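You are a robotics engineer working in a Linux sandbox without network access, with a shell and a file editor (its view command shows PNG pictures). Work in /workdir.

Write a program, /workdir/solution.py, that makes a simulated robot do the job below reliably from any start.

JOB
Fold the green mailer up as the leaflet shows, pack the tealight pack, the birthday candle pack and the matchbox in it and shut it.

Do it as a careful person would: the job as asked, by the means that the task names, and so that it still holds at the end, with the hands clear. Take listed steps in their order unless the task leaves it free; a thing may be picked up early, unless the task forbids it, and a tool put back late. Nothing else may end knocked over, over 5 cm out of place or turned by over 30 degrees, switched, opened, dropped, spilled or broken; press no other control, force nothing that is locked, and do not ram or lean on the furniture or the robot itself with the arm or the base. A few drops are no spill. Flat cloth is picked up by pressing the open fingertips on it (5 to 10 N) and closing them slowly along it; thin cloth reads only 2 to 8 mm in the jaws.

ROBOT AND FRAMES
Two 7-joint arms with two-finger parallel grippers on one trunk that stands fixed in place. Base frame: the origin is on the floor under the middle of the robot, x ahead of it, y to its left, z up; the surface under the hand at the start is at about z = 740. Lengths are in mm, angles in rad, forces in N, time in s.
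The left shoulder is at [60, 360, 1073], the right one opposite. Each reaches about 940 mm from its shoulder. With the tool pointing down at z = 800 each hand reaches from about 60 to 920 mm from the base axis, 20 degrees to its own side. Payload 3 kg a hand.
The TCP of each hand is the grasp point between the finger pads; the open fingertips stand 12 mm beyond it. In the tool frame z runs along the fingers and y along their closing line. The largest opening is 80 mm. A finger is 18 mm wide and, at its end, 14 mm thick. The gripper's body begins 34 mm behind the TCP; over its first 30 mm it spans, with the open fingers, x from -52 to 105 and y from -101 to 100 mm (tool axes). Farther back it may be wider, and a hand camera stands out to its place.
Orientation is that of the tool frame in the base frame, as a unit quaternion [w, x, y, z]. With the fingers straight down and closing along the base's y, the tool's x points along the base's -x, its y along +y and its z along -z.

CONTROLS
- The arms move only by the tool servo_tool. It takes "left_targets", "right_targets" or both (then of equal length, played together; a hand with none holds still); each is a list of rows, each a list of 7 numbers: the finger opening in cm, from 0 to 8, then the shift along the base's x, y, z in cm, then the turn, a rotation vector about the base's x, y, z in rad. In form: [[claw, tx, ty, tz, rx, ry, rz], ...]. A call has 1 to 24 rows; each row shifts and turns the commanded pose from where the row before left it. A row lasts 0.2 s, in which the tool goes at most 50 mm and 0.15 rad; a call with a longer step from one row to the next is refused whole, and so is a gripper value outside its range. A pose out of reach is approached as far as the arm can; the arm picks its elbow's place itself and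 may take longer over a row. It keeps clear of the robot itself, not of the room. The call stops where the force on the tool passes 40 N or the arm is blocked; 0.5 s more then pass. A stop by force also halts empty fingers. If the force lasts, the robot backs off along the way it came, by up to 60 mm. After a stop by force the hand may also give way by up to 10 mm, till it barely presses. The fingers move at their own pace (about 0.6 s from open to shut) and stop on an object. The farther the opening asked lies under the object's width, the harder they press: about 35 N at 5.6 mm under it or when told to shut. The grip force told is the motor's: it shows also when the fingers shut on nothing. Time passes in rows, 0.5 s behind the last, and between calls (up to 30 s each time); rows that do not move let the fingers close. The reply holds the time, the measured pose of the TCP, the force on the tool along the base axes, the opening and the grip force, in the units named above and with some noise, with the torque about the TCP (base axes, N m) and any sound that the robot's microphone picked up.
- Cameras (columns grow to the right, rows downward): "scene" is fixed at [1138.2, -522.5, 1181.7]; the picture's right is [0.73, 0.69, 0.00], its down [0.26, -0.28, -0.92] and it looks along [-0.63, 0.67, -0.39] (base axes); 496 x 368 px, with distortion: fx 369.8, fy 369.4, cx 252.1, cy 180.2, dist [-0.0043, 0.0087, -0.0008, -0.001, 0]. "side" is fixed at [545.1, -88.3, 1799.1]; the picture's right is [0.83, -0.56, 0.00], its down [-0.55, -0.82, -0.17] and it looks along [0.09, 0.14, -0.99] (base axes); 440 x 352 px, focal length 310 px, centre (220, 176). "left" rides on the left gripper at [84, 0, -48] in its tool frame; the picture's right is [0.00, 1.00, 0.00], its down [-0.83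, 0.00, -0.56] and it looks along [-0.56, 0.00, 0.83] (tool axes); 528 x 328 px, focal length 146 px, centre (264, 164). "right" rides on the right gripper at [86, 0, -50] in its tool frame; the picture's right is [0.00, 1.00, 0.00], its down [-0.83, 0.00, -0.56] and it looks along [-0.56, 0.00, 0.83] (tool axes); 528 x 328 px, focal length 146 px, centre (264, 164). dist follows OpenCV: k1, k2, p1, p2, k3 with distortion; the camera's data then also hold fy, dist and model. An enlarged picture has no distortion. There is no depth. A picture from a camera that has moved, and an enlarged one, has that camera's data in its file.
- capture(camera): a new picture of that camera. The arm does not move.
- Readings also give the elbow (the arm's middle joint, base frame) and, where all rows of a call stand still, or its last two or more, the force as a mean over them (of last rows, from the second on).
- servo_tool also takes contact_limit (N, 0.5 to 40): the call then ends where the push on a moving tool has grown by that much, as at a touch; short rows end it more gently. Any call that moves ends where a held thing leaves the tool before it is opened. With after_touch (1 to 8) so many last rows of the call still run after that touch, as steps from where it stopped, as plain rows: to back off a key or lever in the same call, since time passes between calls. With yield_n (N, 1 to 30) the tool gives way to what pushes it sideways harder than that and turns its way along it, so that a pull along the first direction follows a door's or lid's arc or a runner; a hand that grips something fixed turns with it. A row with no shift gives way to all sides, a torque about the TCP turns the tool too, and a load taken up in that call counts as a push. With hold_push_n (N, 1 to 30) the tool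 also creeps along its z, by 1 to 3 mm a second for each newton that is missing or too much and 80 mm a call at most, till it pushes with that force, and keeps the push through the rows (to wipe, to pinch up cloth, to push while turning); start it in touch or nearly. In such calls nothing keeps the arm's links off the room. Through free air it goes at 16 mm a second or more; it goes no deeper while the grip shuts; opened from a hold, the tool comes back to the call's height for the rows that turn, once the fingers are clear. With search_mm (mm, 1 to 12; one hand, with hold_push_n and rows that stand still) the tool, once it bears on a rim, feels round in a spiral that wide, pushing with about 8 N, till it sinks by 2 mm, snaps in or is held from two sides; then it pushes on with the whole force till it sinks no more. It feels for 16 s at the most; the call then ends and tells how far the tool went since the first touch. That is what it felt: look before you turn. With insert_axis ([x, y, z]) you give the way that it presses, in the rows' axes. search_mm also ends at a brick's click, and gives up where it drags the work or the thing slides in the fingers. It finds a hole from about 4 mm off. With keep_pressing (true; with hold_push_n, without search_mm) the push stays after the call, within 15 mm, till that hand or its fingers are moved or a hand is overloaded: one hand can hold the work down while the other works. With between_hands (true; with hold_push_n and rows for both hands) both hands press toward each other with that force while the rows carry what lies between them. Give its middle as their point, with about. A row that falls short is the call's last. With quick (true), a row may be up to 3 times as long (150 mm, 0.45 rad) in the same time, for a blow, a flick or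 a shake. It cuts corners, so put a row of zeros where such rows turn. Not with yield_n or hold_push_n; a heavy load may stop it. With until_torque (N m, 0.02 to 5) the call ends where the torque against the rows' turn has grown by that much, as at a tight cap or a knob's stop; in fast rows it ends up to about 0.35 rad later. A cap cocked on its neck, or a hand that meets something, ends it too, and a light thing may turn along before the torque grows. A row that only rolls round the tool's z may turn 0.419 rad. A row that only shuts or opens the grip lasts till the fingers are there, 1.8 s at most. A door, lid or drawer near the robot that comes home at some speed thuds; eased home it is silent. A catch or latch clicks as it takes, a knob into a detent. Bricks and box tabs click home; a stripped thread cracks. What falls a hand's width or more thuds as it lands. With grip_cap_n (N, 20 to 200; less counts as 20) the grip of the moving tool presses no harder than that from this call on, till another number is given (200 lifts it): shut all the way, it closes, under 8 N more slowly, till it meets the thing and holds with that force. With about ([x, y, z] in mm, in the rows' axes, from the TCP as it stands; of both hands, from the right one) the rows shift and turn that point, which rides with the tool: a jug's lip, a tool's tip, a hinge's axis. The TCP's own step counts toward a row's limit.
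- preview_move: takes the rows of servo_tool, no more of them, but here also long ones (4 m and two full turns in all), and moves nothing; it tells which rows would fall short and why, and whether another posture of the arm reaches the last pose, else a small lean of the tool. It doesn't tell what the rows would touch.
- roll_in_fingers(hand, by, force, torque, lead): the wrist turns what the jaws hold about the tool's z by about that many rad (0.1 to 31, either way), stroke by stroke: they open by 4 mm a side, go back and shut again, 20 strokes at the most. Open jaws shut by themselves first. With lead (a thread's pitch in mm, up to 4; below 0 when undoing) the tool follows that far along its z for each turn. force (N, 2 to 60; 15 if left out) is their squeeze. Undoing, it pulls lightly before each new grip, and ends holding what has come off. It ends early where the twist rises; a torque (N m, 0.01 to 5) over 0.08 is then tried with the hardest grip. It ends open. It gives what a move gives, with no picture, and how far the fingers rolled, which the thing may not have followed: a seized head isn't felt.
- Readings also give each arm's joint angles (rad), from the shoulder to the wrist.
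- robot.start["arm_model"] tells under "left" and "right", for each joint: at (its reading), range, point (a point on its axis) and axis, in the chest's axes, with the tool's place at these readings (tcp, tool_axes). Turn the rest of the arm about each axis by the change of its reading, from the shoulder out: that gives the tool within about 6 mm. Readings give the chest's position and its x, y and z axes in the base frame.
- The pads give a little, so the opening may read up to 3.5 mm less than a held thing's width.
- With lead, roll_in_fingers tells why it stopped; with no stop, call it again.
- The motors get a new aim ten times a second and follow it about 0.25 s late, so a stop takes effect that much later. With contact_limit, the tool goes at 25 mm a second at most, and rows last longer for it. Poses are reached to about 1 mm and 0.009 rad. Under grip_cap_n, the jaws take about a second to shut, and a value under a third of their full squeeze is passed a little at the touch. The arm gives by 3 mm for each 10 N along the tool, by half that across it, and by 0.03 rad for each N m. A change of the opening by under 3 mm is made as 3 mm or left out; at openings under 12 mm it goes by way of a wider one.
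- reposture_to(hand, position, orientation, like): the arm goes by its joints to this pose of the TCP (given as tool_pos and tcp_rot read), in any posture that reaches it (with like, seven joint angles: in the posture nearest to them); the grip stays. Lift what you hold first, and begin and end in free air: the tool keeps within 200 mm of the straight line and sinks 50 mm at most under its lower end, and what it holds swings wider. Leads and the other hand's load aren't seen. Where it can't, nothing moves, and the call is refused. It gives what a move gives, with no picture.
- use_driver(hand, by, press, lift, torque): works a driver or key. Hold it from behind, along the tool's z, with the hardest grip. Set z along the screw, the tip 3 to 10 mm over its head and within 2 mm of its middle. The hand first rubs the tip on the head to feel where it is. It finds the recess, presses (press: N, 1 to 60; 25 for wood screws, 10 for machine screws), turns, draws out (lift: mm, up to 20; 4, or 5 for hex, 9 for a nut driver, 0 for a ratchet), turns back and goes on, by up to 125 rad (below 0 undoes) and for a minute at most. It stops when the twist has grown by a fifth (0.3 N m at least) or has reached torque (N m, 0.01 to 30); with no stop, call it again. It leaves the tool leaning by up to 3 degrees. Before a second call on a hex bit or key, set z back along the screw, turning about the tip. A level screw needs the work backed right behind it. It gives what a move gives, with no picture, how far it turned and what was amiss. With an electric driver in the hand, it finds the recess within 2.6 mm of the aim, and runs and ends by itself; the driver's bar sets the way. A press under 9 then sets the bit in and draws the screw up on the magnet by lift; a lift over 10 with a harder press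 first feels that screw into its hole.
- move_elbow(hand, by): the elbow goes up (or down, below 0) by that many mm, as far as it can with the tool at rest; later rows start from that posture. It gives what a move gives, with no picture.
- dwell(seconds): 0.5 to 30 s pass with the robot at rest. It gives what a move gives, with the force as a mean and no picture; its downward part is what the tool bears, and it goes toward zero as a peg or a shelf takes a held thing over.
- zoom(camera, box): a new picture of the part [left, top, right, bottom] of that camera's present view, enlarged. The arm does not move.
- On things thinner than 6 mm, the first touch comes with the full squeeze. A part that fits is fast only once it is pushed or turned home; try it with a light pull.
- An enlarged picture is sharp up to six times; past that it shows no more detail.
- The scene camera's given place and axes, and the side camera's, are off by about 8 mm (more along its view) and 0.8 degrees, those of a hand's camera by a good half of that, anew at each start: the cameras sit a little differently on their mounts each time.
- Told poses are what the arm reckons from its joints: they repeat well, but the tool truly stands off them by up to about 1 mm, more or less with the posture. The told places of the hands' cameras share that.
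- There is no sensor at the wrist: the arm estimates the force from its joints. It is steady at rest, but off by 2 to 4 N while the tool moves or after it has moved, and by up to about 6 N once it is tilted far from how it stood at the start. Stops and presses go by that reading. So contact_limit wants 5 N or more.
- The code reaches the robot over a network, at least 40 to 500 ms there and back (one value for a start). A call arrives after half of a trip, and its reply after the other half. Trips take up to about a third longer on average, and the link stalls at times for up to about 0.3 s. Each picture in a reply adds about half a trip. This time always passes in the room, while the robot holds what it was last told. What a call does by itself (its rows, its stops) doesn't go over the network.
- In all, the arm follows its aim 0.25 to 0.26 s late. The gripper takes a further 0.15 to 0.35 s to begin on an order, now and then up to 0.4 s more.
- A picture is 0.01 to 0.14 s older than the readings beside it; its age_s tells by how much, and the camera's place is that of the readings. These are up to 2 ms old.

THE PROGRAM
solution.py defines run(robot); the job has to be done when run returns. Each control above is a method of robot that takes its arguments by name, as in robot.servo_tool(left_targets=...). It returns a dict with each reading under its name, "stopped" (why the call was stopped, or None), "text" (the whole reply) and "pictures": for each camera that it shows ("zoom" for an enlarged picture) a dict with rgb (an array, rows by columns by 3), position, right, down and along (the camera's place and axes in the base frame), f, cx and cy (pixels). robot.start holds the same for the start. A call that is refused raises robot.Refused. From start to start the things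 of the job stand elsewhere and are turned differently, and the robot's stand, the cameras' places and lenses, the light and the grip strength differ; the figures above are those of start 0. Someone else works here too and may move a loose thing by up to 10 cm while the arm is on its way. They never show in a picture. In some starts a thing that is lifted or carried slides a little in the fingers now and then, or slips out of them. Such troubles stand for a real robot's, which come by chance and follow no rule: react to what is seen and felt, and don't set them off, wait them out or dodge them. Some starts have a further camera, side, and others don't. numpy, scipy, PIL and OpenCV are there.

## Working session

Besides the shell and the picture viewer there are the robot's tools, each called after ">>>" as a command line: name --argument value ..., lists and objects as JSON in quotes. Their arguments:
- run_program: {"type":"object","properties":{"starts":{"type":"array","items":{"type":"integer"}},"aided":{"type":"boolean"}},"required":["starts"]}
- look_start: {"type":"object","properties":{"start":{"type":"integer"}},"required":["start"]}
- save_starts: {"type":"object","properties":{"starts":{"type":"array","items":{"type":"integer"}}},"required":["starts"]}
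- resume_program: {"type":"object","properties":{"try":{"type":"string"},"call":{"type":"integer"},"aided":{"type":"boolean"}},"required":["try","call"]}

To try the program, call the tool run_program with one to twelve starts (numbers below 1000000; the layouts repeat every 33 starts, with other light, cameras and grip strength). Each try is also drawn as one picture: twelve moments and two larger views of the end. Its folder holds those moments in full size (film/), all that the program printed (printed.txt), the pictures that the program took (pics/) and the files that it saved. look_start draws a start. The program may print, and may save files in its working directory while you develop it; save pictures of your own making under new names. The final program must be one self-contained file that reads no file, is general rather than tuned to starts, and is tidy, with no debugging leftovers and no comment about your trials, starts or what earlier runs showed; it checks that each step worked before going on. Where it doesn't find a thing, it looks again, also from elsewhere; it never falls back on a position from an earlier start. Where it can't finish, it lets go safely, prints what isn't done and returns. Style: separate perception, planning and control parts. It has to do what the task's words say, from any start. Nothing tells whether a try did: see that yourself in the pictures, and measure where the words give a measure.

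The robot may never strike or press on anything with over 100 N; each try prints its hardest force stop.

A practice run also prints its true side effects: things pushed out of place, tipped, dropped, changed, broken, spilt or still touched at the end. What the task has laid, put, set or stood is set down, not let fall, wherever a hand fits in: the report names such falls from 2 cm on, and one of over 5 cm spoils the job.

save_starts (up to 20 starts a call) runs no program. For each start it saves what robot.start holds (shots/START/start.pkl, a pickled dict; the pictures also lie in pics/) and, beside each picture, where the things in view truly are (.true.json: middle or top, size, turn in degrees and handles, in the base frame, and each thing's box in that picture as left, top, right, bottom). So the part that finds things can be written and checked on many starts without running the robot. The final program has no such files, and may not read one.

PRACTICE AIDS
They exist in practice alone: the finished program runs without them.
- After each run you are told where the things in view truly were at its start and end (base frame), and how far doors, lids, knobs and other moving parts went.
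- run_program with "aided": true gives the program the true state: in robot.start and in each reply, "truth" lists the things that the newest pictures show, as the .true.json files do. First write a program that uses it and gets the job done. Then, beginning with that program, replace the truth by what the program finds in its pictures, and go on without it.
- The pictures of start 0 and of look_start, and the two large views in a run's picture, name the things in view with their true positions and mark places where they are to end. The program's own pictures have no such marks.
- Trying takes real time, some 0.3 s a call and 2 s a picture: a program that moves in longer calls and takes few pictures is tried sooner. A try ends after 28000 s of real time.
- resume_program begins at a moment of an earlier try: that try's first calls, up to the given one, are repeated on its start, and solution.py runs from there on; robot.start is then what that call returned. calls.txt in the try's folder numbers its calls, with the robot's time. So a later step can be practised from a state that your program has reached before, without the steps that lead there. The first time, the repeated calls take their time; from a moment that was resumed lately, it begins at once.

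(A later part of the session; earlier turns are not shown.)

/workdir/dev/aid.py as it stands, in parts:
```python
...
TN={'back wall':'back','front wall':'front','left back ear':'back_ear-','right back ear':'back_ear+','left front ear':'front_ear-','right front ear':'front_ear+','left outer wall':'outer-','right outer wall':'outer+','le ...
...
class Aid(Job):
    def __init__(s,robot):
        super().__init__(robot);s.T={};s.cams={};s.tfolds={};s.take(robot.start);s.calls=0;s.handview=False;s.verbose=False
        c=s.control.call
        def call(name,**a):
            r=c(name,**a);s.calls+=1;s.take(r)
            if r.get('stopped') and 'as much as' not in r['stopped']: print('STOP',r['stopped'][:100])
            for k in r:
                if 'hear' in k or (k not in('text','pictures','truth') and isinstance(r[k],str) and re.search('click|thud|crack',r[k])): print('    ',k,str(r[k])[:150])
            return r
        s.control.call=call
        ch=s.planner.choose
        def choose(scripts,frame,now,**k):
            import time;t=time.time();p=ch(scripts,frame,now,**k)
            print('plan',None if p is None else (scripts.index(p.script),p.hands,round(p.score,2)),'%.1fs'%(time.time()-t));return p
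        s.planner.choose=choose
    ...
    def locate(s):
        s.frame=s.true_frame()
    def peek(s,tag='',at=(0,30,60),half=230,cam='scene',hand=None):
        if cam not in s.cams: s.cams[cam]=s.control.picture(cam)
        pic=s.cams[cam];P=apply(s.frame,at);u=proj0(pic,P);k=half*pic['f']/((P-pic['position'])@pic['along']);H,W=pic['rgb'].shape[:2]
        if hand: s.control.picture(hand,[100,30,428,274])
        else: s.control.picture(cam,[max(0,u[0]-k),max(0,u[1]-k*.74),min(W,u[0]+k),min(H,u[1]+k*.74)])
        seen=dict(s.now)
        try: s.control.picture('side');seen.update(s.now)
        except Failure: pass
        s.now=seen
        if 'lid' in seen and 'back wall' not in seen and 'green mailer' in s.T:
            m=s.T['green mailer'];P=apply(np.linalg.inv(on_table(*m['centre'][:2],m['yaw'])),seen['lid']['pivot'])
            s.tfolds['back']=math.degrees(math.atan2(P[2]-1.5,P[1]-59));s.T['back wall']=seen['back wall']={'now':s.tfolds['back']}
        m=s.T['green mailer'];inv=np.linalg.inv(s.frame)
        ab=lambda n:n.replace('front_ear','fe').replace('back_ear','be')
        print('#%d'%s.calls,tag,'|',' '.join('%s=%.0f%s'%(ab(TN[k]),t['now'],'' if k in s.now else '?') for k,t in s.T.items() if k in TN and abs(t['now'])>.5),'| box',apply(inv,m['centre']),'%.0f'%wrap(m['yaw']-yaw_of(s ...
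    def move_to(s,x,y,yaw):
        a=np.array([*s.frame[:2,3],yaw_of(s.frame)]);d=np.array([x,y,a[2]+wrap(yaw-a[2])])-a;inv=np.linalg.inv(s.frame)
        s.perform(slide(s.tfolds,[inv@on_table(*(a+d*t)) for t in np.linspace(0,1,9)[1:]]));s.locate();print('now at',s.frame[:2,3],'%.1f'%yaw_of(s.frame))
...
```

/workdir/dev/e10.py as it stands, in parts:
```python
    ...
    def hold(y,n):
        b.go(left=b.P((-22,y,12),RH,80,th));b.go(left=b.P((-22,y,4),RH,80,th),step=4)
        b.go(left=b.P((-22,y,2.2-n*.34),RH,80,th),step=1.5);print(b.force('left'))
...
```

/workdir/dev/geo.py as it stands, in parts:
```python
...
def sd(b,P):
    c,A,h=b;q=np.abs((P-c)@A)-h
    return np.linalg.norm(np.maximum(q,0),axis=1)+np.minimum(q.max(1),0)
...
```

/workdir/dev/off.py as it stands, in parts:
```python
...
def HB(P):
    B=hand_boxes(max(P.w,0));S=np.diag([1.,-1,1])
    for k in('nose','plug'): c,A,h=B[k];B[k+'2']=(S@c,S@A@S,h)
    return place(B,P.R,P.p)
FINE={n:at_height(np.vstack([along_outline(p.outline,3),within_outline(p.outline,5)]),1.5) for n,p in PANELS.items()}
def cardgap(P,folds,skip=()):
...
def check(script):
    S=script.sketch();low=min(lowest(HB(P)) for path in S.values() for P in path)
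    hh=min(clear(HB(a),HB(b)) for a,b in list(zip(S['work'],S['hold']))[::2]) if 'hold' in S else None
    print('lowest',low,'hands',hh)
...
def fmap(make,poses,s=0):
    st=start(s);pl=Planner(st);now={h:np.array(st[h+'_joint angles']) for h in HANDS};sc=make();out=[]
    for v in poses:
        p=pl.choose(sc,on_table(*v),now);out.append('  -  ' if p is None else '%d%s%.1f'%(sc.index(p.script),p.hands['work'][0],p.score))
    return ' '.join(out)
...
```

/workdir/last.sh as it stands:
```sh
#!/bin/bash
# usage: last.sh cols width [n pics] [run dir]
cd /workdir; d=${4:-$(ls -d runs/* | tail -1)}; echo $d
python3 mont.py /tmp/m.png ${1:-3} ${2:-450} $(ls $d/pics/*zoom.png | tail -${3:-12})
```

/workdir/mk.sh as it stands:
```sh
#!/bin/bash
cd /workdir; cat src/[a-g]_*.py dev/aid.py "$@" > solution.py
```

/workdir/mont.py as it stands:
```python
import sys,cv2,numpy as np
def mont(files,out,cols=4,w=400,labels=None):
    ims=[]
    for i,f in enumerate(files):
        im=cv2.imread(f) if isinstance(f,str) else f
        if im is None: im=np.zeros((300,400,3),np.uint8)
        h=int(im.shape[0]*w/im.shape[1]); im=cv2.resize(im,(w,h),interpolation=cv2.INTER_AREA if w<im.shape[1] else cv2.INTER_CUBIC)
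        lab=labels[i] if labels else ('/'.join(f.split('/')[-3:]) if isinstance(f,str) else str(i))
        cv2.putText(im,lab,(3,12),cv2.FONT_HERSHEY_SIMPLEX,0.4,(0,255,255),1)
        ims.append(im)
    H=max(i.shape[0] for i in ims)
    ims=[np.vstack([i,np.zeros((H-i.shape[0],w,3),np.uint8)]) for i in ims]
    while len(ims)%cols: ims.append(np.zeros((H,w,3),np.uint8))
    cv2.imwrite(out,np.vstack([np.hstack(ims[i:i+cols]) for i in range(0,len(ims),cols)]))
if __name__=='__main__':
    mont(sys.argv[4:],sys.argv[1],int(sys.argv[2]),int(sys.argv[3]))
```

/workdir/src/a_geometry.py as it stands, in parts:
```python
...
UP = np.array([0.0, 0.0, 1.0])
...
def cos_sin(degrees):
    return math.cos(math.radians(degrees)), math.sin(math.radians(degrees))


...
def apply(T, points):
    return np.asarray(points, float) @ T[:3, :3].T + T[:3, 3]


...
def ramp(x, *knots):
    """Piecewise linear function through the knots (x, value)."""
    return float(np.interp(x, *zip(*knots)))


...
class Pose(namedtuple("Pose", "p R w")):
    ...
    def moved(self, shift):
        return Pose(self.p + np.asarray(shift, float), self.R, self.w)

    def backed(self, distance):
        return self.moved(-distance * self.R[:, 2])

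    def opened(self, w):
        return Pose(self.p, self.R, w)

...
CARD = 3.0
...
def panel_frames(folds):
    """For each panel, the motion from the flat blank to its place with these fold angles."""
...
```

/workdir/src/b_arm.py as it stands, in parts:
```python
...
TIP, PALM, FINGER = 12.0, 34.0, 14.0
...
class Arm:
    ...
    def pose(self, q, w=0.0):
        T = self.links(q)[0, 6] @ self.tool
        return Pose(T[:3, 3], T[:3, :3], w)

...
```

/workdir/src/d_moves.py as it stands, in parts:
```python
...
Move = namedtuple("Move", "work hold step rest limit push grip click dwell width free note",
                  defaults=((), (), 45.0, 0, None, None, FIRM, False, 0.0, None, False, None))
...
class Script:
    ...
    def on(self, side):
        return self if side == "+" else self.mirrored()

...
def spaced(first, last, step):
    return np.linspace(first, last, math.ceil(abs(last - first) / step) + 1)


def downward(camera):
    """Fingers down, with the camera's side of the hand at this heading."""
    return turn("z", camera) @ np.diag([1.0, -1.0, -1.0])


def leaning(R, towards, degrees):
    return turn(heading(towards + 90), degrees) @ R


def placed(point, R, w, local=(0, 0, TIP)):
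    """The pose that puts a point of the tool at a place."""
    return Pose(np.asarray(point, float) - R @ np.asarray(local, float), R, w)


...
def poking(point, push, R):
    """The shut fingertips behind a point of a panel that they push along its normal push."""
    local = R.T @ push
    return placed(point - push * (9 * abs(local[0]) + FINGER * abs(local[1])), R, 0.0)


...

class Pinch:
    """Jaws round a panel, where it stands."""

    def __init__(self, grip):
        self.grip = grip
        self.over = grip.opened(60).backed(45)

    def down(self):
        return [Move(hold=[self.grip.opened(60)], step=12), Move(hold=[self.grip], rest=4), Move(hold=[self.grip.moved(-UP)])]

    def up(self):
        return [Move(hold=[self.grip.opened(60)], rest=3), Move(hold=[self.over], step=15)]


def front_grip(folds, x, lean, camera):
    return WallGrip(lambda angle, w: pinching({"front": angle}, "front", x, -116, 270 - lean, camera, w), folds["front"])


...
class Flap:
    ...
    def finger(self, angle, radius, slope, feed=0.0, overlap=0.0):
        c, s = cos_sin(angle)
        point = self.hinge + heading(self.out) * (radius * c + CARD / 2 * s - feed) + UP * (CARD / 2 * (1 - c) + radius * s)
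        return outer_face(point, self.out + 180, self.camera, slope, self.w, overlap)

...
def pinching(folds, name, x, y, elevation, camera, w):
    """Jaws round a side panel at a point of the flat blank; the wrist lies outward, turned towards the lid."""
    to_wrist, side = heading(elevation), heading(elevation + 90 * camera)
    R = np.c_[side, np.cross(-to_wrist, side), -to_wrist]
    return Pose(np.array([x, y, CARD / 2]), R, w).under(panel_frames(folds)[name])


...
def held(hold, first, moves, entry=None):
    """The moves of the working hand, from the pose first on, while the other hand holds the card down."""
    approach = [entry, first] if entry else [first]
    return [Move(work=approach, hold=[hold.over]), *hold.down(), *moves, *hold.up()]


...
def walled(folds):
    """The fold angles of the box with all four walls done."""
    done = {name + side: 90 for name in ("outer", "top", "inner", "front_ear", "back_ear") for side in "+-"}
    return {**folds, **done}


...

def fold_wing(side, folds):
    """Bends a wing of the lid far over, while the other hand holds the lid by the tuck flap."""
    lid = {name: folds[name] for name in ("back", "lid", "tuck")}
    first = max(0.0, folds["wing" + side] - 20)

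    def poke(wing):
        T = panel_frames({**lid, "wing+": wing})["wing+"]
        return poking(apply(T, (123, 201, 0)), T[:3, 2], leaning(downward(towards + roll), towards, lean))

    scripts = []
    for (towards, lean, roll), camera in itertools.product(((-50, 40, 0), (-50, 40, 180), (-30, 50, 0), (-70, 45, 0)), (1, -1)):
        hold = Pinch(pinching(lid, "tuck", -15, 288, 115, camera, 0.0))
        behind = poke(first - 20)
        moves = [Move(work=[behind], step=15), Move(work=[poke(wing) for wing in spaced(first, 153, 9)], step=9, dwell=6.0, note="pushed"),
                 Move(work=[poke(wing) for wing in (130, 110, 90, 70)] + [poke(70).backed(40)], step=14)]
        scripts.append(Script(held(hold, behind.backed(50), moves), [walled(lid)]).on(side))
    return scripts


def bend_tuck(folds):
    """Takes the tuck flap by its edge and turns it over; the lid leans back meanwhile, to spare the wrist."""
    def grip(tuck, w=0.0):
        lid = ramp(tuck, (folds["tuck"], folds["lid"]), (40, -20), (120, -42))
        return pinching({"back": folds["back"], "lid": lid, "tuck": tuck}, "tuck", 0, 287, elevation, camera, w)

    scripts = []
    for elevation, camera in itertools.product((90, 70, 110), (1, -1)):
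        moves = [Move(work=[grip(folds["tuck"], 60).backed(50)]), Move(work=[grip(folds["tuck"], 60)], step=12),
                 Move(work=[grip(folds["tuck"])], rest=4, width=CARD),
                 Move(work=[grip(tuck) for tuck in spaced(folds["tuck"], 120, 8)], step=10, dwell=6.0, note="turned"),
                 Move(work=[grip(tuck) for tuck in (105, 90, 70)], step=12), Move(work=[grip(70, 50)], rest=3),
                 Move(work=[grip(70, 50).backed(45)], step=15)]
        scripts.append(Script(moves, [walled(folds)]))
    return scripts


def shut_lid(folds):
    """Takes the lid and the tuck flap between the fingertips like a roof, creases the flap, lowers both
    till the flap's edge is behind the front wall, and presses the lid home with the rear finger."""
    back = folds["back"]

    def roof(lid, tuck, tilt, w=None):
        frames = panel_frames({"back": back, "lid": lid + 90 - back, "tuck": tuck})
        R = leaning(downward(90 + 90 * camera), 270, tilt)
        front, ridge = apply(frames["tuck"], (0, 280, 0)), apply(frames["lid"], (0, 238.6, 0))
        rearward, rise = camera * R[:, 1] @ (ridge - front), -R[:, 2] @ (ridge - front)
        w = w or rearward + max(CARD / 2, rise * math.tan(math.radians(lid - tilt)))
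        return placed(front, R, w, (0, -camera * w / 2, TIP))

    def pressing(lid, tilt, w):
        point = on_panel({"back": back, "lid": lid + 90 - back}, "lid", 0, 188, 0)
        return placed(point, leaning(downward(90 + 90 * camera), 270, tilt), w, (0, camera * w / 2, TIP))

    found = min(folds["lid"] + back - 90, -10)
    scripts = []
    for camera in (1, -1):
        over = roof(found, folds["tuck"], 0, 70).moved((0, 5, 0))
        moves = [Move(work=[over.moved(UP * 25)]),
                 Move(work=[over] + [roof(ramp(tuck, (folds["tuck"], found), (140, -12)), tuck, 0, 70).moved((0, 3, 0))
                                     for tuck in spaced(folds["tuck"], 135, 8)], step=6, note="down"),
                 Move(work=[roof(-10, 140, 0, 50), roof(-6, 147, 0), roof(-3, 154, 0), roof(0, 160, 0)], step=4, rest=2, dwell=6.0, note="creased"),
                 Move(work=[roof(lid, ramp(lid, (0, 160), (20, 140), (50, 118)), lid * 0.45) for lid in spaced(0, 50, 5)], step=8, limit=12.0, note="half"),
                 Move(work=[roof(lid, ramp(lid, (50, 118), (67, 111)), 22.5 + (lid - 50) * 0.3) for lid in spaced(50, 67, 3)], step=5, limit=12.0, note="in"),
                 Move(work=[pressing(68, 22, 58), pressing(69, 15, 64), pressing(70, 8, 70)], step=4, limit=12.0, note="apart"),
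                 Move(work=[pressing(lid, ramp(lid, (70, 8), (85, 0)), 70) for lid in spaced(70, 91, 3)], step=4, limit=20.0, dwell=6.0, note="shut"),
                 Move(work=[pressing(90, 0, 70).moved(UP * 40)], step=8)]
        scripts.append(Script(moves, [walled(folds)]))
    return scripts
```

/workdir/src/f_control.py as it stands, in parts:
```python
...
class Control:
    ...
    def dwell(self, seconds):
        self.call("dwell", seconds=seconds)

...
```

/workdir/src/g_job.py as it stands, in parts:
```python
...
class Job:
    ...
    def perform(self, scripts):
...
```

>>> resume_program --try "runs/066_start8" --call 430 --aided true

```text
start 8: the program ran to its end; ended at 929 s after 94 calls; force stops 0; side effects: none; picture: runs/067_start8/film.png
truly, at the start (base frame, mm): green mailer middle [536.0, 137.0, 741.0], turned -71.0 degrees; tealight pack middle [744.0, -168.0, 749.0], turned 167.0 degrees; green mailer inside top [540.0, 139.0, 743.0], turned -71.0 degrees; birthday candle pack middle [743.0, -15.0, 748.0], turned 124.0 degrees; matchbox middle [812.0, 34.0, 748.0], turned 137.0 degrees; green mailer left back ear middle [586.0, 272.0, 741.0], turned to 0.0 degrees (shut 90.0, open 0.0); green mailer left wall top middle [486.0, 286.0, 741.0], turned to 0.0 degrees (shut 90.0, open 0.0); green mailer left outer wall middle [498.0, 252.0, 741.0], turned to -0.0 degrees (shut 90.0, open 0.0); green mailer left inner wall middle [475.0, 319.0, 741.0], turned to 0.0 degrees (shut 90.0, open 0.0); green mailer left lid wing middle [676.0, 292.0, 741.0], turned to 0.0 degrees (shut 90.0, open 0.0); green mailer back wall middle [623.0, 167.0, 741.0], turned to -0.0 degrees (shut 90.0, open 0.0); green mailer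 right inner wall middle [598.0, -45.0, 741.0], turned to 0.0 degrees (shut 90.0, open 0.0); green mailer left front ear middle [415.0, 214.0, 741.0], turned to -0.0 degrees (shut 90.0, open 0.0); green mailer right wall top middle [587.0, -11.0, 741.0], turned to 0.0 degrees (shut 90.0, open 0.0); green mailer lid middle [708.0, 196.0, 741.0], turned to -0.0 degrees (shut 90.0, open 0.0); green mailer right outer wall middle [575.0, 23.0, 741.0], turned to -0.0 degrees (shut 90.0, open 0.0)
truly, at the end (base frame, mm): green mailer middle [505.0, 155.0, 741.0], turned -51.0 degrees; tealight pack middle [519.0, 134.0, 752.0], turned -141.0 degrees; green mailer inside top [508.0, 158.0, 743.0], turned -51.0 degrees; birthday candle pack middle [488.0, 167.0, 751.0], turned -137.0 degrees; matchbox middle [516.0, 133.0, 770.0], turned -141.0 degrees; green mailer tuck flap middle [575.0, 213.0, 947.0], turned to -0.5 degrees (shut 90.0, open 0.0); green mailer lid middle [561.0, 201.0, 863.0], turned to -12.1 degrees (shut 90.0, open 0.0); green mailer left lid wing middle [491.0, 250.0, 868.0], turned to 77.0 degrees (shut 90.0, open 0.0); green mailer right lid wing middle [629.0, 127.0, 862.0], turned to -13.4 degrees (shut 90.0, open 0.0); green mailer right wall top middle [559.0, 90.0, 807.0], turned to 84.9 degrees (shut 90.0, open 0.0); green mailer left wall top middle [451.0, 221.0, 807.0], turned to 88.0 degrees (shut 90.0, open 0.0); green mailer back wall middle [551.0, 193.0, 774.0], turned to 89.7 degrees (shut 90.0, open 0.0); green mailer right outer wall middle [561.0, 87.0, 774.0], turned to 89.6 degrees (shut 90.0, open 0.0); green mailer right inner wall middle [557.0, 92.0, 775.0], turned to 94.5 degrees (shut 90.0, open 0.0); green mailer right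 front ear middle [534.0, 69.0, 773.0], turned to 89.5 degrees (shut 90.0, open 0.0); green mailer left inner wall middle [454.0, 219.0, 775.0], turned to 91.4 degrees (shut 90.0, open 0.0)
truly, parts that move: green mailer left back ear turns from 90 (shut) to 0 (open) degrees: 0 at the start, 0 to 0 on the way, 0 at the end; green mailer left wall top turns from 90 (shut) to 0 (open) degrees: 0 at the start, 0 to 88 on the way, 88 at the end; green mailer left outer wall turns from 90 (shut) to 0 (open) degrees: -0 at the start, -0 to 89.6 on the way, 89.6 at the end; green mailer left inner wall turns from 90 (shut) to 0 (open) degrees: 0 at the start, 0 to 91.4 on the way, 91.4 at the end; green mailer left lid wing turns from 90 (shut) to 0 (open) degrees: 0 at the start, 0 to 81.7 on the way, 77 at the end; green mailer back wall turns from 90 (shut) to 0 (open) degrees: -0 at the start, -0 to 91.2 on the way, 89.7 at the end; green mailer right inner wall turns from 90 (shut) to 0 (open) degrees: 0 at the start, 0 to 94.5 on the way, 94.5 at the end; green mailer left front ear turns from 90 (shut) to 0 (open) degrees: -0 at the start, -0 to 89.5 on the way, 89.5 at the end
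 0.2 -2.2] r[-0.1 -1.3  1.7] w 45.9 47.6
#32 tealight pack | outer+=90 top+=85 inner+=94 be+=90? wing+=1 front=90 back=89 lid=-12 tuck=-4 fe+=90 wing-=77 top-=88 inner-=91 outer-=90? fe-=90? | box [-0.2  0.   1. ] 0 0 | l[-0.1  0.8 -0.7] r[ 0.3 -0.5 -0.1] w 45.9 47.6
tealight pack [24.9 -3.1 12. ] -89.93573389064662 0
plan (2, {'work': 'right', 'hold': 'left'}, 1.04) 0.4s
#42 drawn | outer+=90 top+=85 inner+=94 be+=90? wing+=1 front=90 back=89 lid=-12 tuck=-4 fe+=90 wing-=77? top-=88? inner-=91 outer-=90? fe-=90? | box [-0.4 -0.   1. ] 0 0 | l[-1.3  0.8  0.3] r[1.3 1.4 5.1] w 45.9 0.0
{'name': 'matchbox', 'centre': [735.0, -2.0, 748.0], 'size': [53.0, 36.0, 16.0], 'yaw': 138.0, 'tilt': 0, 'foot_top_z': [740.0, 756.0]}
plan (0, {'work': 'left', 'hold': 'right'}, 1.05) 0.1s
#57 taken | outer+=90 top+=85 inner+=94 be+=90? wing+=1 front=90 back=89 lid=-12 tuck=-4 fe+=90 wing-=77? top-=88 inner-=91 outer-=90? fe-=90? | box [-0.4 -0.   1. ] 0 0 | l[0.1 0.1 0.1] r[ 0.5  1.  -0.6] w 34.6 0.0
#63 over | outer+=90 top+=85 inner+=94 be+=90? wing+=1 front=90 back=89 lid=-12 tuck=-4? fe+=90 wing-=77 top-=88 inner-=91 outer-=90? fe-=90? | box [-0.4 -0.   1. ] 0 0 | l[-2.1  0.5 -1.4] r[-0.6 -0.  -1.5] w 34.6 0.0
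#67 left | outer+=90 top+=85 inner+=94 be+=90? wing+=1 front=90 back=89 lid=-12 tuck=-4? fe+=90 wing-=77? top-=88 inner-=91 outer-=90 fe-=90? | box [-0.4 -0.   1. ] 0 0 | l[-1.5  0.7  1.3] r[-0.4  0.3 -1.6] w 41.6 0.0
#71 matchbox | outer+=90 top+=85 inner+=94 be+=90? wing+=1 front=90 back=89 lid=-12 tuck=-4 fe+=90 wing-=77 top-=88 inner-=91? outer-=90? fe-=90? | box [-0.4 -0.   1. ] 0 0 | l[ 0.6  0.  -1.1] r[-0.6 -0.  -1.2] w 41.6 0.0
matchbox [24.9 -7.4 30. ] -89.89084300138714 0
plan (0, {'work': 'right', 'hold': 'left'}, 1.03) 0.5s
#84 pushed | outer+=90 top+=85 inner+=94 be+=90 wing+=-13 front=90 back=90 lid=-16 tuck=2 fe+=90 wing-=77 top-=88 inner-=91? outer-=90? fe-=90? | box [ -9.9 -15.6   8. ] -1 4 | l[-1.4 -0.9  0.5] r[-0.1  2.3  0.8] w 2.8 0.0
#90 wing+ | outer+=90 top+=85 inner+=94 be+=90? wing+=-13 front=90? back=90 lid=-12 fe+=90 wing-=77 top-=88 inner-=91 outer-=90 fe-=90? | box [ -9.4 -13.4   1. ] -2 0 | l[ 1.  -0.6 -0.7] r[-3.4  1.7 -1. ] w 59.9 0.0
plan (2, {'work': 'right', 'hold': 'left'}, 0.92) 0.6s
FAILURE no free way for the arms
#94 failed | outer+=90 top+=85 inner+=94 be+=90? wing+=-13 front=90? back=90 lid=-12 fe+=90 wing-=77 top-=88 inner-=91 outer-=90 fe-=90? | box [ 0.3 -0.3  1. ] -0 0 | l[ 1.  -0.5 -0.7] r[-3.4  1.6 -1. ] w 59.9 0.0
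```

```bash
cd /workdir; cat > /tmp/t.py <<'E'
exec(open('dev/off.py').read())
BOX=walled({'front':89,'back':88,'lid':-12,'tuck':-4})
def poke(a,towards,lean,cam=0,pt=(123,201)):
    T=panel_frames({**BOX,'wing+':a})['wing+']
    R=leaning(downward(towards+cam),towards,lean)
    return poking(apply(T,(*pt,0)),T[:3,2],R)
def gap2(P,folds):
    A=HB(P);best=1e9;fin=1e9
    for n,T in panel_frames(folds).items():
        if n[:3] not in('lid','tuc','win'): continue
        pts=apply(T,FINE[n])
        for k,b in A.items():
            d=sd(b,pts).min()-1.5
            if n=='wing+' and k[0] in 'tfr': fin=min(fin,d)
            else: best=min(best,d)
    return '%d,%d'%(fin,best)
for a in(0,30,60,90,120,150):
    print(a,' '.join('%d/%d:%s'%(t,l,gap2(P,{**BOX,'wing+':a})) for t in(35,10,-15,-40,-65) for l in(30,45) for P in[poke(a,t,l)]))
E
python3 /tmp/t.py; grep -n "" runs/067_start8/calls.txt | sed -n '498,506p'
```

```text
0 35/30:0,22 35/45:1,35 10/30:-1,27 10/45:0,30 -15/30:-4,26 -15/45:-4,27 -40/30:-5,22 -40/45:-6,25 -65/30:-6,21 -65/45:-7,27
30 35/30:1,30 35/45:1,32 10/30:0,31 10/45:0,37 -15/30:0,30 -15/45:0,32 -40/30:-3,28 -40/45:-3,28 -65/30:-3,25 -65/45:-6,25
60 35/30:0,4 35/45:0,16 10/30:1,31 10/45:1,32 -15/30:0,36 -15/45:0,37 -40/30:0,32 -40/45:0,35 -65/30:-2,29 -65/45:-1,30
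90 35/30:0,-11 35/45:0,-2 10/30:0,8 10/45:0,19 -15/30:1,31 -15/45:1,32 -40/30:0,35 -40/45:0,36 -65/30:0,35 -65/45:0,37
120 35/30:0,-12 35/45:0,-11 10/30:0,-9 10/45:0,0 -15/30:0,10 -15/45:1,22 -40/30:1,29 -40/45:1,30 -65/30:0,34 -65/45:0,35
150 35/30:-2,-12 35/45:-4,-12 10/30:0,-12 10/45:0,-11 -15/30:0,-7 -15/45:1,1 -40/30:0,11 -40/45:1,17 -65/30:1,18 -65/45:0,18
498:498 883.6 s servo_tool
499:499 885.3 s servo_tool
500:500 885.6 s zoom
501:501 886.0 s capture
502:502 890.6 s reposture_to
503:503 893.1 s reposture_to
504:504 895.8 s reposture_to
505:505 897.9 s servo_tool
506:506 899.4 s servo_tool
```

```bash
cd /workdir; python3 - <<'E'
s=open('src/d_moves.py').read()
a=s.index('def fold_wing(');b=s.index('def bend_tuck(')
s=s[:a]+'''def fold_wing(side, folds):
    """Bends a wing of the lid far over, while the other hand holds the lid by the tuck flap."""
    found = {name: folds[name] for name in ("back", "lid", "tuck")}
    first = max(0.0, folds["wing" + side] - 20)

    def poke(wing):
        T = panel_frames({**bent, "wing+": wing})["wing+"]
        towards = ramp(wing, (0, 15), (60, -15), (120, -45), (153, -55))
        return poking(apply(T, (123, 201, 0)), T[:3, 2], leaning(downward(towards), towards, lean))

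    def grip(part):
        return pinching({name: found[name] + part * (bent[name] - found[name]) for name in found}, "tuck", x, 286, elevation, camera, 0.0)

    scripts = []
    for (x, elevation, tuck), lean, camera in itertools.product(((-15, 110, 0), (-45, 130, 0), (-25, 115, 35)), (40, 28), (1, -1)):
        bent = {**found, "lid": -8, "tuck": tuck}
        behind = poke(first - 20)
        moves = [Move(work=[behind], step=15), Move(work=[poke(wing) for wing in spaced(first, 153, 9)], step=9, dwell=6.0, note="pushed"),
                 Move(work=[poke(wing) for wing in (130, 110, 90, 70)] + [poke(70).backed(40)], step=14)]
        scripts.append(Script(held(Pinch([grip(part) for part in np.linspace(0, 1, 5)]), behind.backed(50), moves), [walled(bent)]).on(side))
    return scripts


'''+s[b:]
a=s.index('class Pinch');b=s.index('def front_grip')
s=s[:a]+'''class Pinch:
    """Jaws round a panel, which they take where it stands and lead along a way."""

    def __init__(self, way):
        self.way = way
        self.over = way[0].opened(60).backed(45)

    def down(self):
        return [Move(hold=[self.way[0].opened(60)], step=12), Move(hold=self.way[:1], rest=4),
                Move(hold=[pose.moved(-UP) for pose in self.way], step=10)]

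    def up(self):
        return [Move(hold=self.way[::-1], step=10), Move(hold=[self.way[0].opened(60)], rest=3), Move(hold=[self.over], step=15)]


'''+s[b:]
open('src/d_moves.py','w').write(s)
E
cat > /tmp/t.py <<'E'
exec(open('dev/off.py').read())
F={'front':89,'back':88,'lid':-12,'tuck':-4,'wing+':1,'wing-':80}
for i,S in enumerate(fold_wing('+',F)):
    print(i,cardgap(S.moves[2].hold[0],walled(F),('tip+','tip-'))[0],end=' ');check(S)
poses=[(x,y,a) for x,y in((480,150),(520,110),(560,70),(600,40),(560,150)) for a in(-100,-80,-60,-40)]
for n,m in(('wing+',lambda:fold_wing('+',F)),('wing-',lambda:fold_wing('-',F)),('tuck',lambda:bend_tuck(F))):
    print(n,fmap(m,poses))
E
python3 /tmp/t.py
```

```text
0 (4.5, 'tuck', 'fin+') lowest (114.7, 'cam') hands (19.9, 'nose2', 'palm')
1 (4.5, 'tuck', 'fin-') lowest (114.7, 'cam') hands (19.9, 'nose2', 'palm')
2 (4.5, 'tuck', 'fin+') lowest (137.8, 'cam') hands (-0.4, 'nose2', 'palm')
3 (4.5, 'tuck', 'fin-') lowest (137.8, 'cam') hands (-0.4, 'nose2', 'palm')
4 (4.5, 'tuck', 'fin-') lowest (114.7, 'cam') hands (62.4, 'nose2', 'palm')
5 (4.5, 'tuck', 'fin-') lowest (114.7, 'cam') hands (62.4, 'nose2', 'palm')
6 (4.5, 'tuck', 'fin-') lowest (137.8, 'cam') hands (42.6, 'nose2', 'palm')
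7 (4.5, 'tuck', 'fin-') lowest (137.8, 'cam') hands (42.6, 'nose2', 'palm')
8 (4.5, 'tuck', 'fin+') lowest (114.7, 'cam') hands (-1.0, 'palm2', 'palm')
9 (4.5, 'tuck', 'fin-') lowest (114.7, 'cam') hands (-1.0, 'palm2', 'palm')
10 (4.5, 'tuck', 'fin+') lowest (137.8, 'cam') hands (-7.4, 'palm2', 'palm')
11 (4.5, 'tuck', 'fin-') lowest (137.8, 'cam') hands (-14.6, 'nose2', 'cam')
wing+ 2r1.0 0r1.0 2r1.0   -   2r1.0 0r1.0 2r0.6   -   0r1.0 0r1.0   -     -   4r1.0 0r1.0   -     -   0r1.0 0r1.0   -     -  
wing- 0l1.0 0l1.0 7l0.3 2r0.4 0l1.0 4l1.0   -     -   0l1.0 4l1.0   -     -   0l1.0 7l0.9   -     -   0l1.0 6l0.9   -     -  
tuck 2l1.0 0l1.0 0l1.0 0l1.1 2l1.0 0l1.0 0l1.1 0l1.1 3r1.0 0l1.0 0l1.1 0l1.1 3r1.0 4l0.3 0l1.0 0l1.1 2l1.0 0l1.0 0l1.0 0l1.1
```

```bash
cd /workdir; python3 - <<'E'
s=open('src/d_moves.py').read()
a=s.index('def fold_wing(');b=s.index('def bend_tuck(')
s=s[:a]+'''def fold_wing(side, folds):
    """Bends a wing of the lid far over, while the other hand holds the lid by the tuck flap."""
    lid = {name: folds[name] for name in ("back", "lid", "tuck")}
    first = min(folds["wing" + side], 60) - 10

    def poke(wing):
        T = panel_frames({**lid, "wing+": wing})["wing+"]
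        towards = ramp(wing, (0, 15), (60, -15), (120, -45), (153, -55))
        return poking(apply(T, (123, 201, 0)), T[:3, 2], leaning(downward(towards), towards, lean))

    scripts = []
    for (x, elevation, lean), camera in itertools.product(((-15, 110, 40), (-45, 130, 40), (-45, 130, 28)), (1, -1)):
        hold, behind = Pinch(pinching(lid, "tuck", x, 286, elevation, camera, 0.0)), poke(first - 20)
        moves = [Move(work=[behind], step=15),
                 Move(work=[poke(wing) for wing in spaced(first, 153, 9)], step=9, dwell=6.0, note="pushed"),
                 Move(work=[poke(wing) for wing in (130, 110, 90, 70)] + [poke(70).backed(40)], step=14)]
        scripts.append(Script(held(hold, behind.backed(50), moves), [walled(lid)]).on(side))
    return scripts


'''+s[b:]
a=s.index('class Pinch');b=s.index('def front_grip')
s=s[:a]+'''class Pinch:
    """Jaws round a panel, where it stands."""

    def __init__(self, grip):
        self.grip = grip
        self.over = grip.opened(60).backed(45)

    def down(self):
        return [Move(hold=[self.grip.opened(60)], step=12), Move(hold=[self.grip], rest=4), Move(hold=[self.grip.moved(-UP)])]

    def up(self):
        return [Move(hold=[self.grip.opened(60)], rest=3), Move(hold=[self.over], step=15)]


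'''+s[b:]
open('src/d_moves.py','w').write(s)
E
cat > dev/x7.py <<'E'
def main(j):
    j.locate();c=j.control;j.peek('start');j.tfolds.update(front=89,back=88)
    j.move_to(530,130,-85)
    for side in'+-':
        j.perform(fold_wing(side,j.tfolds));j.peek('wing'+side);j.locate()
    j.perform(bend_tuck(j.tfolds));j.peek('tuck');j.locate()
    j.perform(shut_lid(j.tfolds));j.peek('shut');c.dwell(20);j.peek('later')
E
./mk.sh dev/x7.py
```

```text
(no output)
```

>>> resume_program --try "runs/067_start8" --call 501 --aided true

```text
start 8: the program ran to its end; ended at 1049 s after 95 calls; force stops 0; side effects: parcel lid is still touched; parcel flap is still touched; picture: runs/068_start8/film.png
truly, at the start (base frame, mm): green mailer middle [536.0, 137.0, 741.0], turned -71.0 degrees; tealight pack middle [744.0, -168.0, 749.0], turned 167.0 degrees; green mailer inside top [540.0, 139.0, 743.0], turned -71.0 degrees; birthday candle pack middle [743.0, -15.0, 748.0], turned 124.0 degrees; matchbox middle [812.0, 34.0, 748.0], turned 137.0 degrees; green mailer left back ear middle [586.0, 272.0, 741.0], turned to 0.0 degrees (shut 90.0, open 0.0); green mailer left wall top middle [486.0, 286.0, 741.0], turned to 0.0 degrees (shut 90.0, open 0.0); green mailer left outer wall middle [498.0, 252.0, 741.0], turned to -0.0 degrees (shut 90.0, open 0.0); green mailer left inner wall middle [475.0, 319.0, 741.0], turned to 0.0 degrees (shut 90.0, open 0.0); green mailer left lid wing middle [676.0, 292.0, 741.0], turned to 0.0 degrees (shut 90.0, open 0.0); green mailer back wall middle [623.0, 167.0, 741.0], turned to -0.0 degrees (shut 90.0, open 0.0); green mailer right inner wall middle [598.0, -45.0, 741.0], turned to 0.0 degrees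 (shut 90.0, open 0.0); green mailer left front ear middle [415.0, 214.0, 741.0], turned to -0.0 degrees (shut 90.0, open 0.0); green mailer right wall top middle [587.0, -11.0, 741.0], turned to 0.0 degrees (shut 90.0, open 0.0); green mailer lid middle [708.0, 196.0, 741.0], turned to -0.0 degrees (shut 90.0, open 0.0); green mailer right outer wall middle [575.0, 23.0, 741.0], turned to -0.0 degrees (shut 90.0, open 0.0)
truly, at the end (base frame, mm): green mailer middle [509.0, 125.0, 741.0], turned -84.0 degrees; tealight pack middle [507.0, 100.0, 752.0], turned -174.0 degrees; green mailer inside top [513.0, 126.0, 743.0], turned -84.0 degrees; birthday candle pack middle [499.0, 145.0, 751.0], turned -170.0 degrees; matchbox middle [504.0, 100.0, 770.0], turned -174.0 degrees; green mailer tuck flap middle [499.0, 124.0, 875.0], turned to 134.7 degrees (shut 90.0, open 0.0); green mailer lid middle [536.0, 128.0, 855.0], turned to 31.2 degrees (shut 90.0, open 0.0); green mailer left lid wing middle [507.0, 203.0, 843.0], turned to 87.8 degrees (shut 90.0, open 0.0); green mailer right lid wing middle [524.0, 50.0, 842.0], turned to 90.4 degrees (shut 90.0, open 0.0); green mailer left wall top middle [500.0, 210.0, 807.0], turned to 88.0 degrees (shut 90.0, open 0.0); green mailer right wall top middle [519.0, 41.0, 807.0], turned to 84.9 degrees (shut 90.0, open 0.0); green mailer front wall middle [450.0, 119.0, 774.0], turned to 89.6 degrees (shut 90.0, open 0.0); green mailer back wall middle [567.0, 132.0, 774.0], turned to 91.2 degrees (shut 90.0, open 0.0); green mailer left inner wall middle [500.0, 206.0, 775.0], turned to 91.4 degrees (shut 90.0, open 0.0); green mailer right inner wall middle [518.0, 44.0, 775.0], turned to 94.5 degrees (shut 90.0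, open 0.0); green mailer left outer wall middle [499.0, 213.0, 774.0], turned to 89.6 degrees (shut 90.0, open 0.0)
truly, parts that move: green mailer left back ear turns from 90 (shut) to 0 (open) degrees: 0 at the start, 0 to 0 on the way, 0 at the end; green mailer left wall top turns from 90 (shut) to 0 (open) degrees: 0 at the start, 0 to 88 on the way, 88 at the end; green mailer left outer wall turns from 90 (shut) to 0 (open) degrees: -0 at the start, -0 to 89.6 on the way, 89.6 at the end; green mailer left inner wall turns from 90 (shut) to 0 (open) degrees: 0 at the start, 0 to 91.4 on the way, 91.4 at the end; green mailer left lid wing turns from 90 (shut) to 0 (open) degrees: 0 at the start, 0 to 152.1 on the way, 87.8 at the end; green mailer back wall turns from 90 (shut) to 0 (open) degrees: -0 at the start, -0 to 91.2 on the way, 91.2 at the end; green mailer right inner wall turns from 90 (shut) to 0 (open) degrees: 0 at the start, 0 to 94.5 on the way, 94.5 at the end; green mailer left front ear turns from 90 (shut) to 0 (open) degrees: -0 at the start, -0 to -0 on the way, -0 at the end
| l[-0.7  0.1  0.9] r[-1.   0.2 -1.2] w 41.6 0.0
plan (0, {'work': 'right', 'hold': 'left'}, 1.06) 0.1s
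#16 slid | tuck=-4? lid=-11 wing+=1? wing-=77? top+=85 top-=88 inner+=94 front=90 outer+=90 fe+=90 back=89 outer-=90 inner-=91 be+=90 | box [ 25.9 -10.9   2. ] -36 0 | l[-1.5  0.8 -1.7] r[0.6 2.1 1.7] w 41.6 2.8
now at [530.1 130. ] -85.0
plan (0, {'work': 'right', 'hold': 'left'}, 1.03) 0.3s
#33 pushed | tuck=-2 lid=-14 wing+=153 wing-=77 top+=85 top-=88 inner+=94 front=90 outer+=90 fe+=90? back=90 outer-=90? inner-=91? be+=90 | box [-0.5 -5.1  2. ] -0 0 | l[-2.8  0.4  1.2] r[ 1.  -1.   1.6] w 2.8 0.0
#39 wing+ | tuck=-2 lid=-12 wing+=90 wing-=77 top+=85 top-=88 inner+=94 front=90? outer+=90 fe+=90? back=90 outer-=90? inner-=91 be+=90 | box [ 0.6 -4.1  1. ] -0 0 | l[-1.   1.6 -0.9] r[-1.7  1.   0.9] w 60.3 0.0
plan (0, {'work': 'left', 'hold': 'right'}, 1.03) 0.2s
#54 pushed | tuck=-2 lid=-12 wing+=90 wing-=152 top+=85 top-=88 inner+=94 front=90 outer+=90 fe+=90? back=90 outer-=90 inner-=91 be+=90? | box [ 1.1 -1.2  1. ] -0 0 | l[-1.2  1.2  1.4] r[0.  1.1 2.7] w 0.0 2.8
#60 wing- | tuck=-3 lid=-12 wing+=90 wing-=88 top+=85 top-=88 inner+=94 front=90? outer+=90 fe+=90? back=90 outer-=90 inner-=91? be+=90 | box [ 1.2 -0.2  1. ] 1 0 | l[ 0.2  0.5 -0.7] r[-0.5 -0.4  0.4] w 0.0 59.6
plan (0, {'work': 'left', 'hold': 'right'}, 1.04) 0.1s
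#74 turned | tuck=119 lid=-40 wing+=90 wing-=88 top+=85 top-=88 inner+=94 front=90? outer+=90 fe+=90? back=90 outer-=90 inner-=91? be+=90 | box [0.7 4.4 1. ] 0 0 | l[1.4 3.6 8. ] r[-0.1 -0.6  0.1] w 2.9 59.6
#80 tuck | tuck=68 lid=-21 wing+=90 wing-=88 top+=85 top-=88 inner+=94 front=90? outer+=90 fe+=90? back=90 outer-=90 inner-=91 be+=90 | box [ 0.2 -0.6  1. ] 0 0 | l[-0.1  1.9 -2.2] r[-1.2 -0.3  0.1] w 50.5 59.6
plan (0, {'work': 'left', 'hold': 'right'}, 1.04) 0.2s
#88 down | tuck=135 lid=-13 wing+=90 wing-=88 top+=85 top-=88 inner+=94 front=90? outer+=90 fe+=90? back=90 outer-=90 inner-=91 be+=90 | box [-0.4  0.   1. ] -0 0 | l[0.2 0.6 4.5] r[ 0.1 -1.1  1.1] w 70.6 59.6
#92 creased | tuck=160 lid=-2 wing+=90 wing-=88 top+=85 top-=88 inner+=94 front=90 outer+=90 fe+=90? back=91 outer-=90 inner-=91? be+=90? | box [-0.4  0.   1. ] -0 0 | l[0.5 1.7 1.9] r[-0.3 -1.7  0.5] w 17.4 59.6
FAILURE the hand met something
#95 failed | tuck=135 lid=31 wing+=90 wing-=88 top+=85 top-=88 inner+=94 front=90 outer+=90 fe+=90? back=91 outer-=90 inner-=91? be+=90? | box [  0.8 -16.2   1. ] -0 0 | l[0.2 0.6 3.1] r[ 0.2 -1.5  0.9] w 43.5 59.6
```

```bash
cd /workdir; d=$(ls -d runs/* | tail -1); sed -E 's/(outer|top|inner|be|fe)[+-]=[0-9]+\?? //g' $d/printed.txt | cut -c1-200; ./last.sh 5 380 15
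```

```text
#5 start | tuck=-4 lid=-12 wing+=1 wing-=77 front=90 back=89 | box [-0.4 -0.   1. ] 0 0 | l[-0.7  0.1  0.9] r[-1.   0.2 -1.2] w 41.6 0.0
plan (0, {'work': 'right', 'hold': 'left'}, 1.06) 0.1s
#16 slid | tuck=-4? lid=-11 wing+=1? wing-=77? front=90 back=89 | box [ 25.9 -10.9   2. ] -36 0 | l[-1.5  0.8 -1.7] r[0.6 2.1 1.7] w 41.6 2.8
now at [530.1 130. ] -85.0
plan (0, {'work': 'right', 'hold': 'left'}, 1.03) 0.3s
#33 pushed | tuck=-2 lid=-14 wing+=153 wing-=77 front=90 back=90 | box [-0.5 -5.1  2. ] -0 0 | l[-2.8  0.4  1.2] r[ 1.  -1.   1.6] w 2.8 0.0
#39 wing+ | tuck=-2 lid=-12 wing+=90 wing-=77 front=90? back=90 | box [ 0.6 -4.1  1. ] -0 0 | l[-1.   1.6 -0.9] r[-1.7  1.   0.9] w 60.3 0.0
plan (0, {'work': 'left', 'hold': 'right'}, 1.03) 0.2s
#54 pushed | tuck=-2 lid=-12 wing+=90 wing-=152 front=90 back=90 | box [ 1.1 -1.2  1. ] -0 0 | l[-1.2  1.2  1.4] r[0.  1.1 2.7] w 0.0 2.8
#60 wing- | tuck=-3 lid=-12 wing+=90 wing-=88 front=90? back=90 | box [ 1.2 -0.2  1. ] 1 0 | l[ 0.2  0.5 -0.7] r[-0.5 -0.4  0.4] w 0.0 59.6
plan (0, {'work': 'left', 'hold': 'right'}, 1.04) 0.1s
#74 turned | tuck=119 lid=-40 wing+=90 wing-=88 front=90? back=90 | box [0.7 4.4 1. ] 0 0 | l[1.4 3.6 8. ] r[-0.1 -0.6  0.1] w 2.9 59.6
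#80 tuck | tuck=68 lid=-21 wing+=90 wing-=88 front=90? back=90 | box [ 0.2 -0.6  1. ] 0 0 | l[-0.1  1.9 -2.2] r[-1.2 -0.3  0.1] w 50.5 59.6
plan (0, {'work': 'left', 'hold': 'right'}, 1.04) 0.2s
#88 down | tuck=135 lid=-13 wing+=90 wing-=88 front=90? back=90 | box [-0.4  0.   1. ] -0 0 | l[0.2 0.6 4.5] r[ 0.1 -1.1  1.1] w 70.6 59.6
#92 creased | tuck=160 lid=-2 wing+=90 wing-=88 front=90 back=91 | box [-0.4  0.   1. ] -0 0 | l[0.5 1.7 1.9] r[-0.3 -1.7  0.5] w 17.4 59.6
FAILURE the hand met something
#95 failed | tuck=135 lid=31 wing+=90 wing-=88 front=90 back=91 | box [  0.8 -16.2   1. ] -0 0 | l[0.2 0.6 3.1] r[ 0.2 -1.5  0.9] w 43.5 59.6
runs/068_start8
```

View /tmp/m.png

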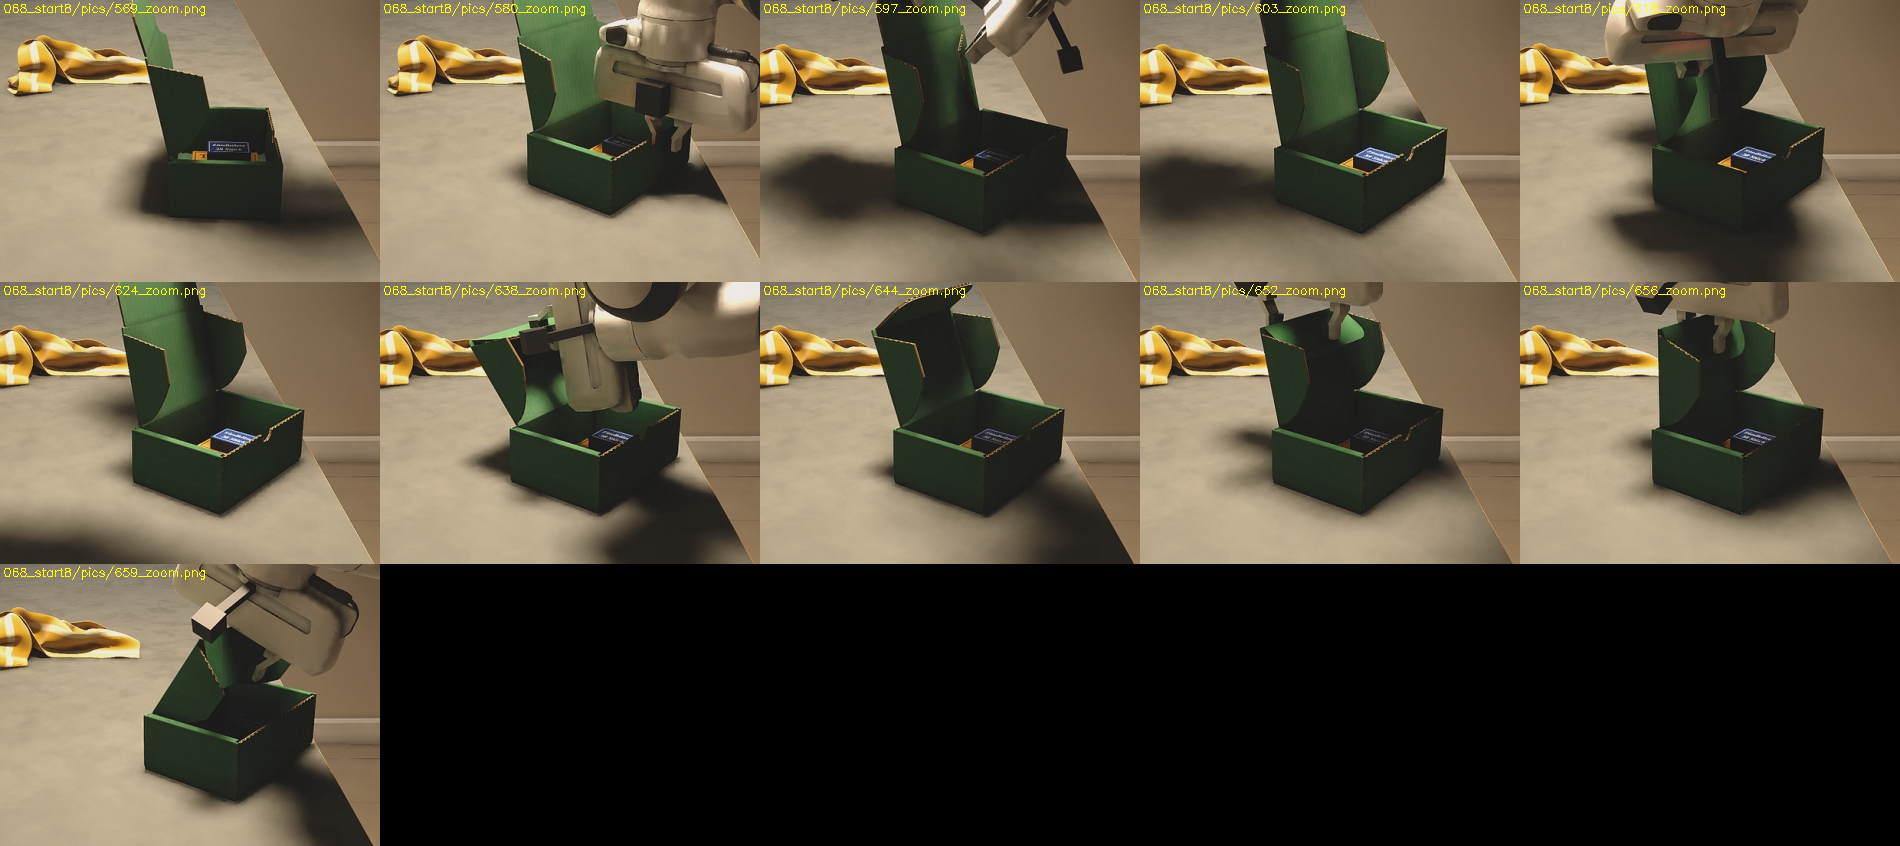

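```bash
cd /workdir; python3 - <<'E'
s=open('src/d_moves.py').read()
a=s.index('def shut_lid(')
s=s[:a]+'''def shut_lid(folds):
    """Takes the lid and the tuck flap between the fingertips like a roof, creases the flap, lowers both
    till the flap's edge is behind the front wall, and presses the lid home with the rear finger.
    While the lid is steep, the palm bears on the ridge and so keeps the box from sliding."""
    def frames(lid, tuck=0.0):
        return panel_frames({"back": 90, "lid": lid, "tuck": tuck})

    def hand(tilt):
        return leaning(downward(90 + 90 * camera), 270, tilt)

    def roof(lid, tuck, tilt, reach=41.0, w=None):
        T, R = frames(lid, tuck), hand(tilt)
        front, ridge = apply(T["tuck"], (0, 238.6 + reach, 0)), apply(T["lid"], (0, 238.6, 0))
        rearward, rise = camera * R[:, 1] @ (ridge - front), -R[:, 2] @ (ridge - front)
        w = w or rearward + max(CARD / 2, rise * math.tan(math.radians(lid - tilt)))
        return placed(front, R, w, (0, -camera * w / 2, TIP))

    def lowering(lid):
        tuck, tilt = ramp(lid, (0, 160), (35, 140), (55, 118), (67, 111)), ramp(lid, (0, 0), (35, 14), (55, 18), (67, 24))
        bearing = (TIP + PALM + 1.0) / cos_sin(180 - tuck - lid + tilt)[0]
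        return roof(lid, tuck, tilt, ramp(lid, (48, bearing), (60, 41)))

    def pressing(lid, tilt, w):
        return placed(apply(frames(lid)["lid"], (0, 186, 0)), hand(tilt), w, (0, camera * w / 2, TIP))

    found, bent = min(folds["lid"] + folds["back"] - 90, -10), min(folds["tuck"], 110)
    scripts = []
    for camera in (1, -1):
        down = [roof(ramp(tuck, (bent, found), (140, -12)), tuck, 0, w=70).moved((0, 4, 0)) for tuck in spaced(bent, 135, 8)]
        moves = [Move(work=[down[0].moved(UP * 25)]), Move(work=down, step=6, note="down"),
                 Move(work=[roof(-10, 140, 0, w=50), roof(-6, 147, 0), roof(-3, 154, 0), roof(0, 160, 0)], step=4, rest=2, dwell=6.0, note="creased"),
                 Move(work=[lowering(0)], step=2, rest=2, note="bearing"),
                 Move(work=[lowering(lid) for lid in spaced(0, 35, 5)], step=7, limit=20.0, note="third"),
                 Move(work=[lowering(lid) for lid in spaced(35, 55, 4)], step=6, limit=20.0, note="half"),
                 Move(work=[lowering(lid) for lid in spaced(55, 67, 3)], step=5, limit=15.0, note="in"),
                 Move(work=[pressing(68, 20, 62), pressing(69, 14, 66), pressing(70, 8, 70)], step=4, limit=15.0, note="apart"),
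                 Move(work=[pressing(lid, ramp(lid, (70, 8), (85, 0)), 70) for lid in spaced(70, 91, 3)], step=4, limit=25.0, dwell=6.0, note="shut"),
                 Move(work=[pressing(90, 0, 70).moved(UP * 40)], step=8)]
        scripts.append(Script(moves, [walled(folds)]))
    return scripts
'''
open('src/d_moves.py','w').write(s)
s=open('dev/aid.py').read()
s=s.replace("for k,t in s.T.items() if k in TN and abs(t['now'])>.5)","for k,t in s.T.items() if k in TN and abs(t['now'])>.5 and not(s.brief and 86<t['now']<95 and TN[k][:3] not in('lid','tuc','win')))").replace("s.verbose=False","s.brief=True")
open('dev/aid.py','w').write(s)
E
cat > dev/x7.py <<'E'
def main(j):
    j.locate();c=j.control;j.tfolds.update(front=89,back=90);j.peek('start')
    j.perform(shut_lid(j.tfolds));j.peek('shut');c.dwell(20);j.peek('later')
E
./mk.sh dev/x7.py; sed -n '580,586p' runs/068_start8/calls.txt
```

```text
580 1020.3 s zoom
581 1020.7 s capture
582 1021.0 s capture
583 1021.4 s capture
584 1024.4 s reposture_to
585 1025.7 s servo_tool
586 1026.9 s servo_tool
```

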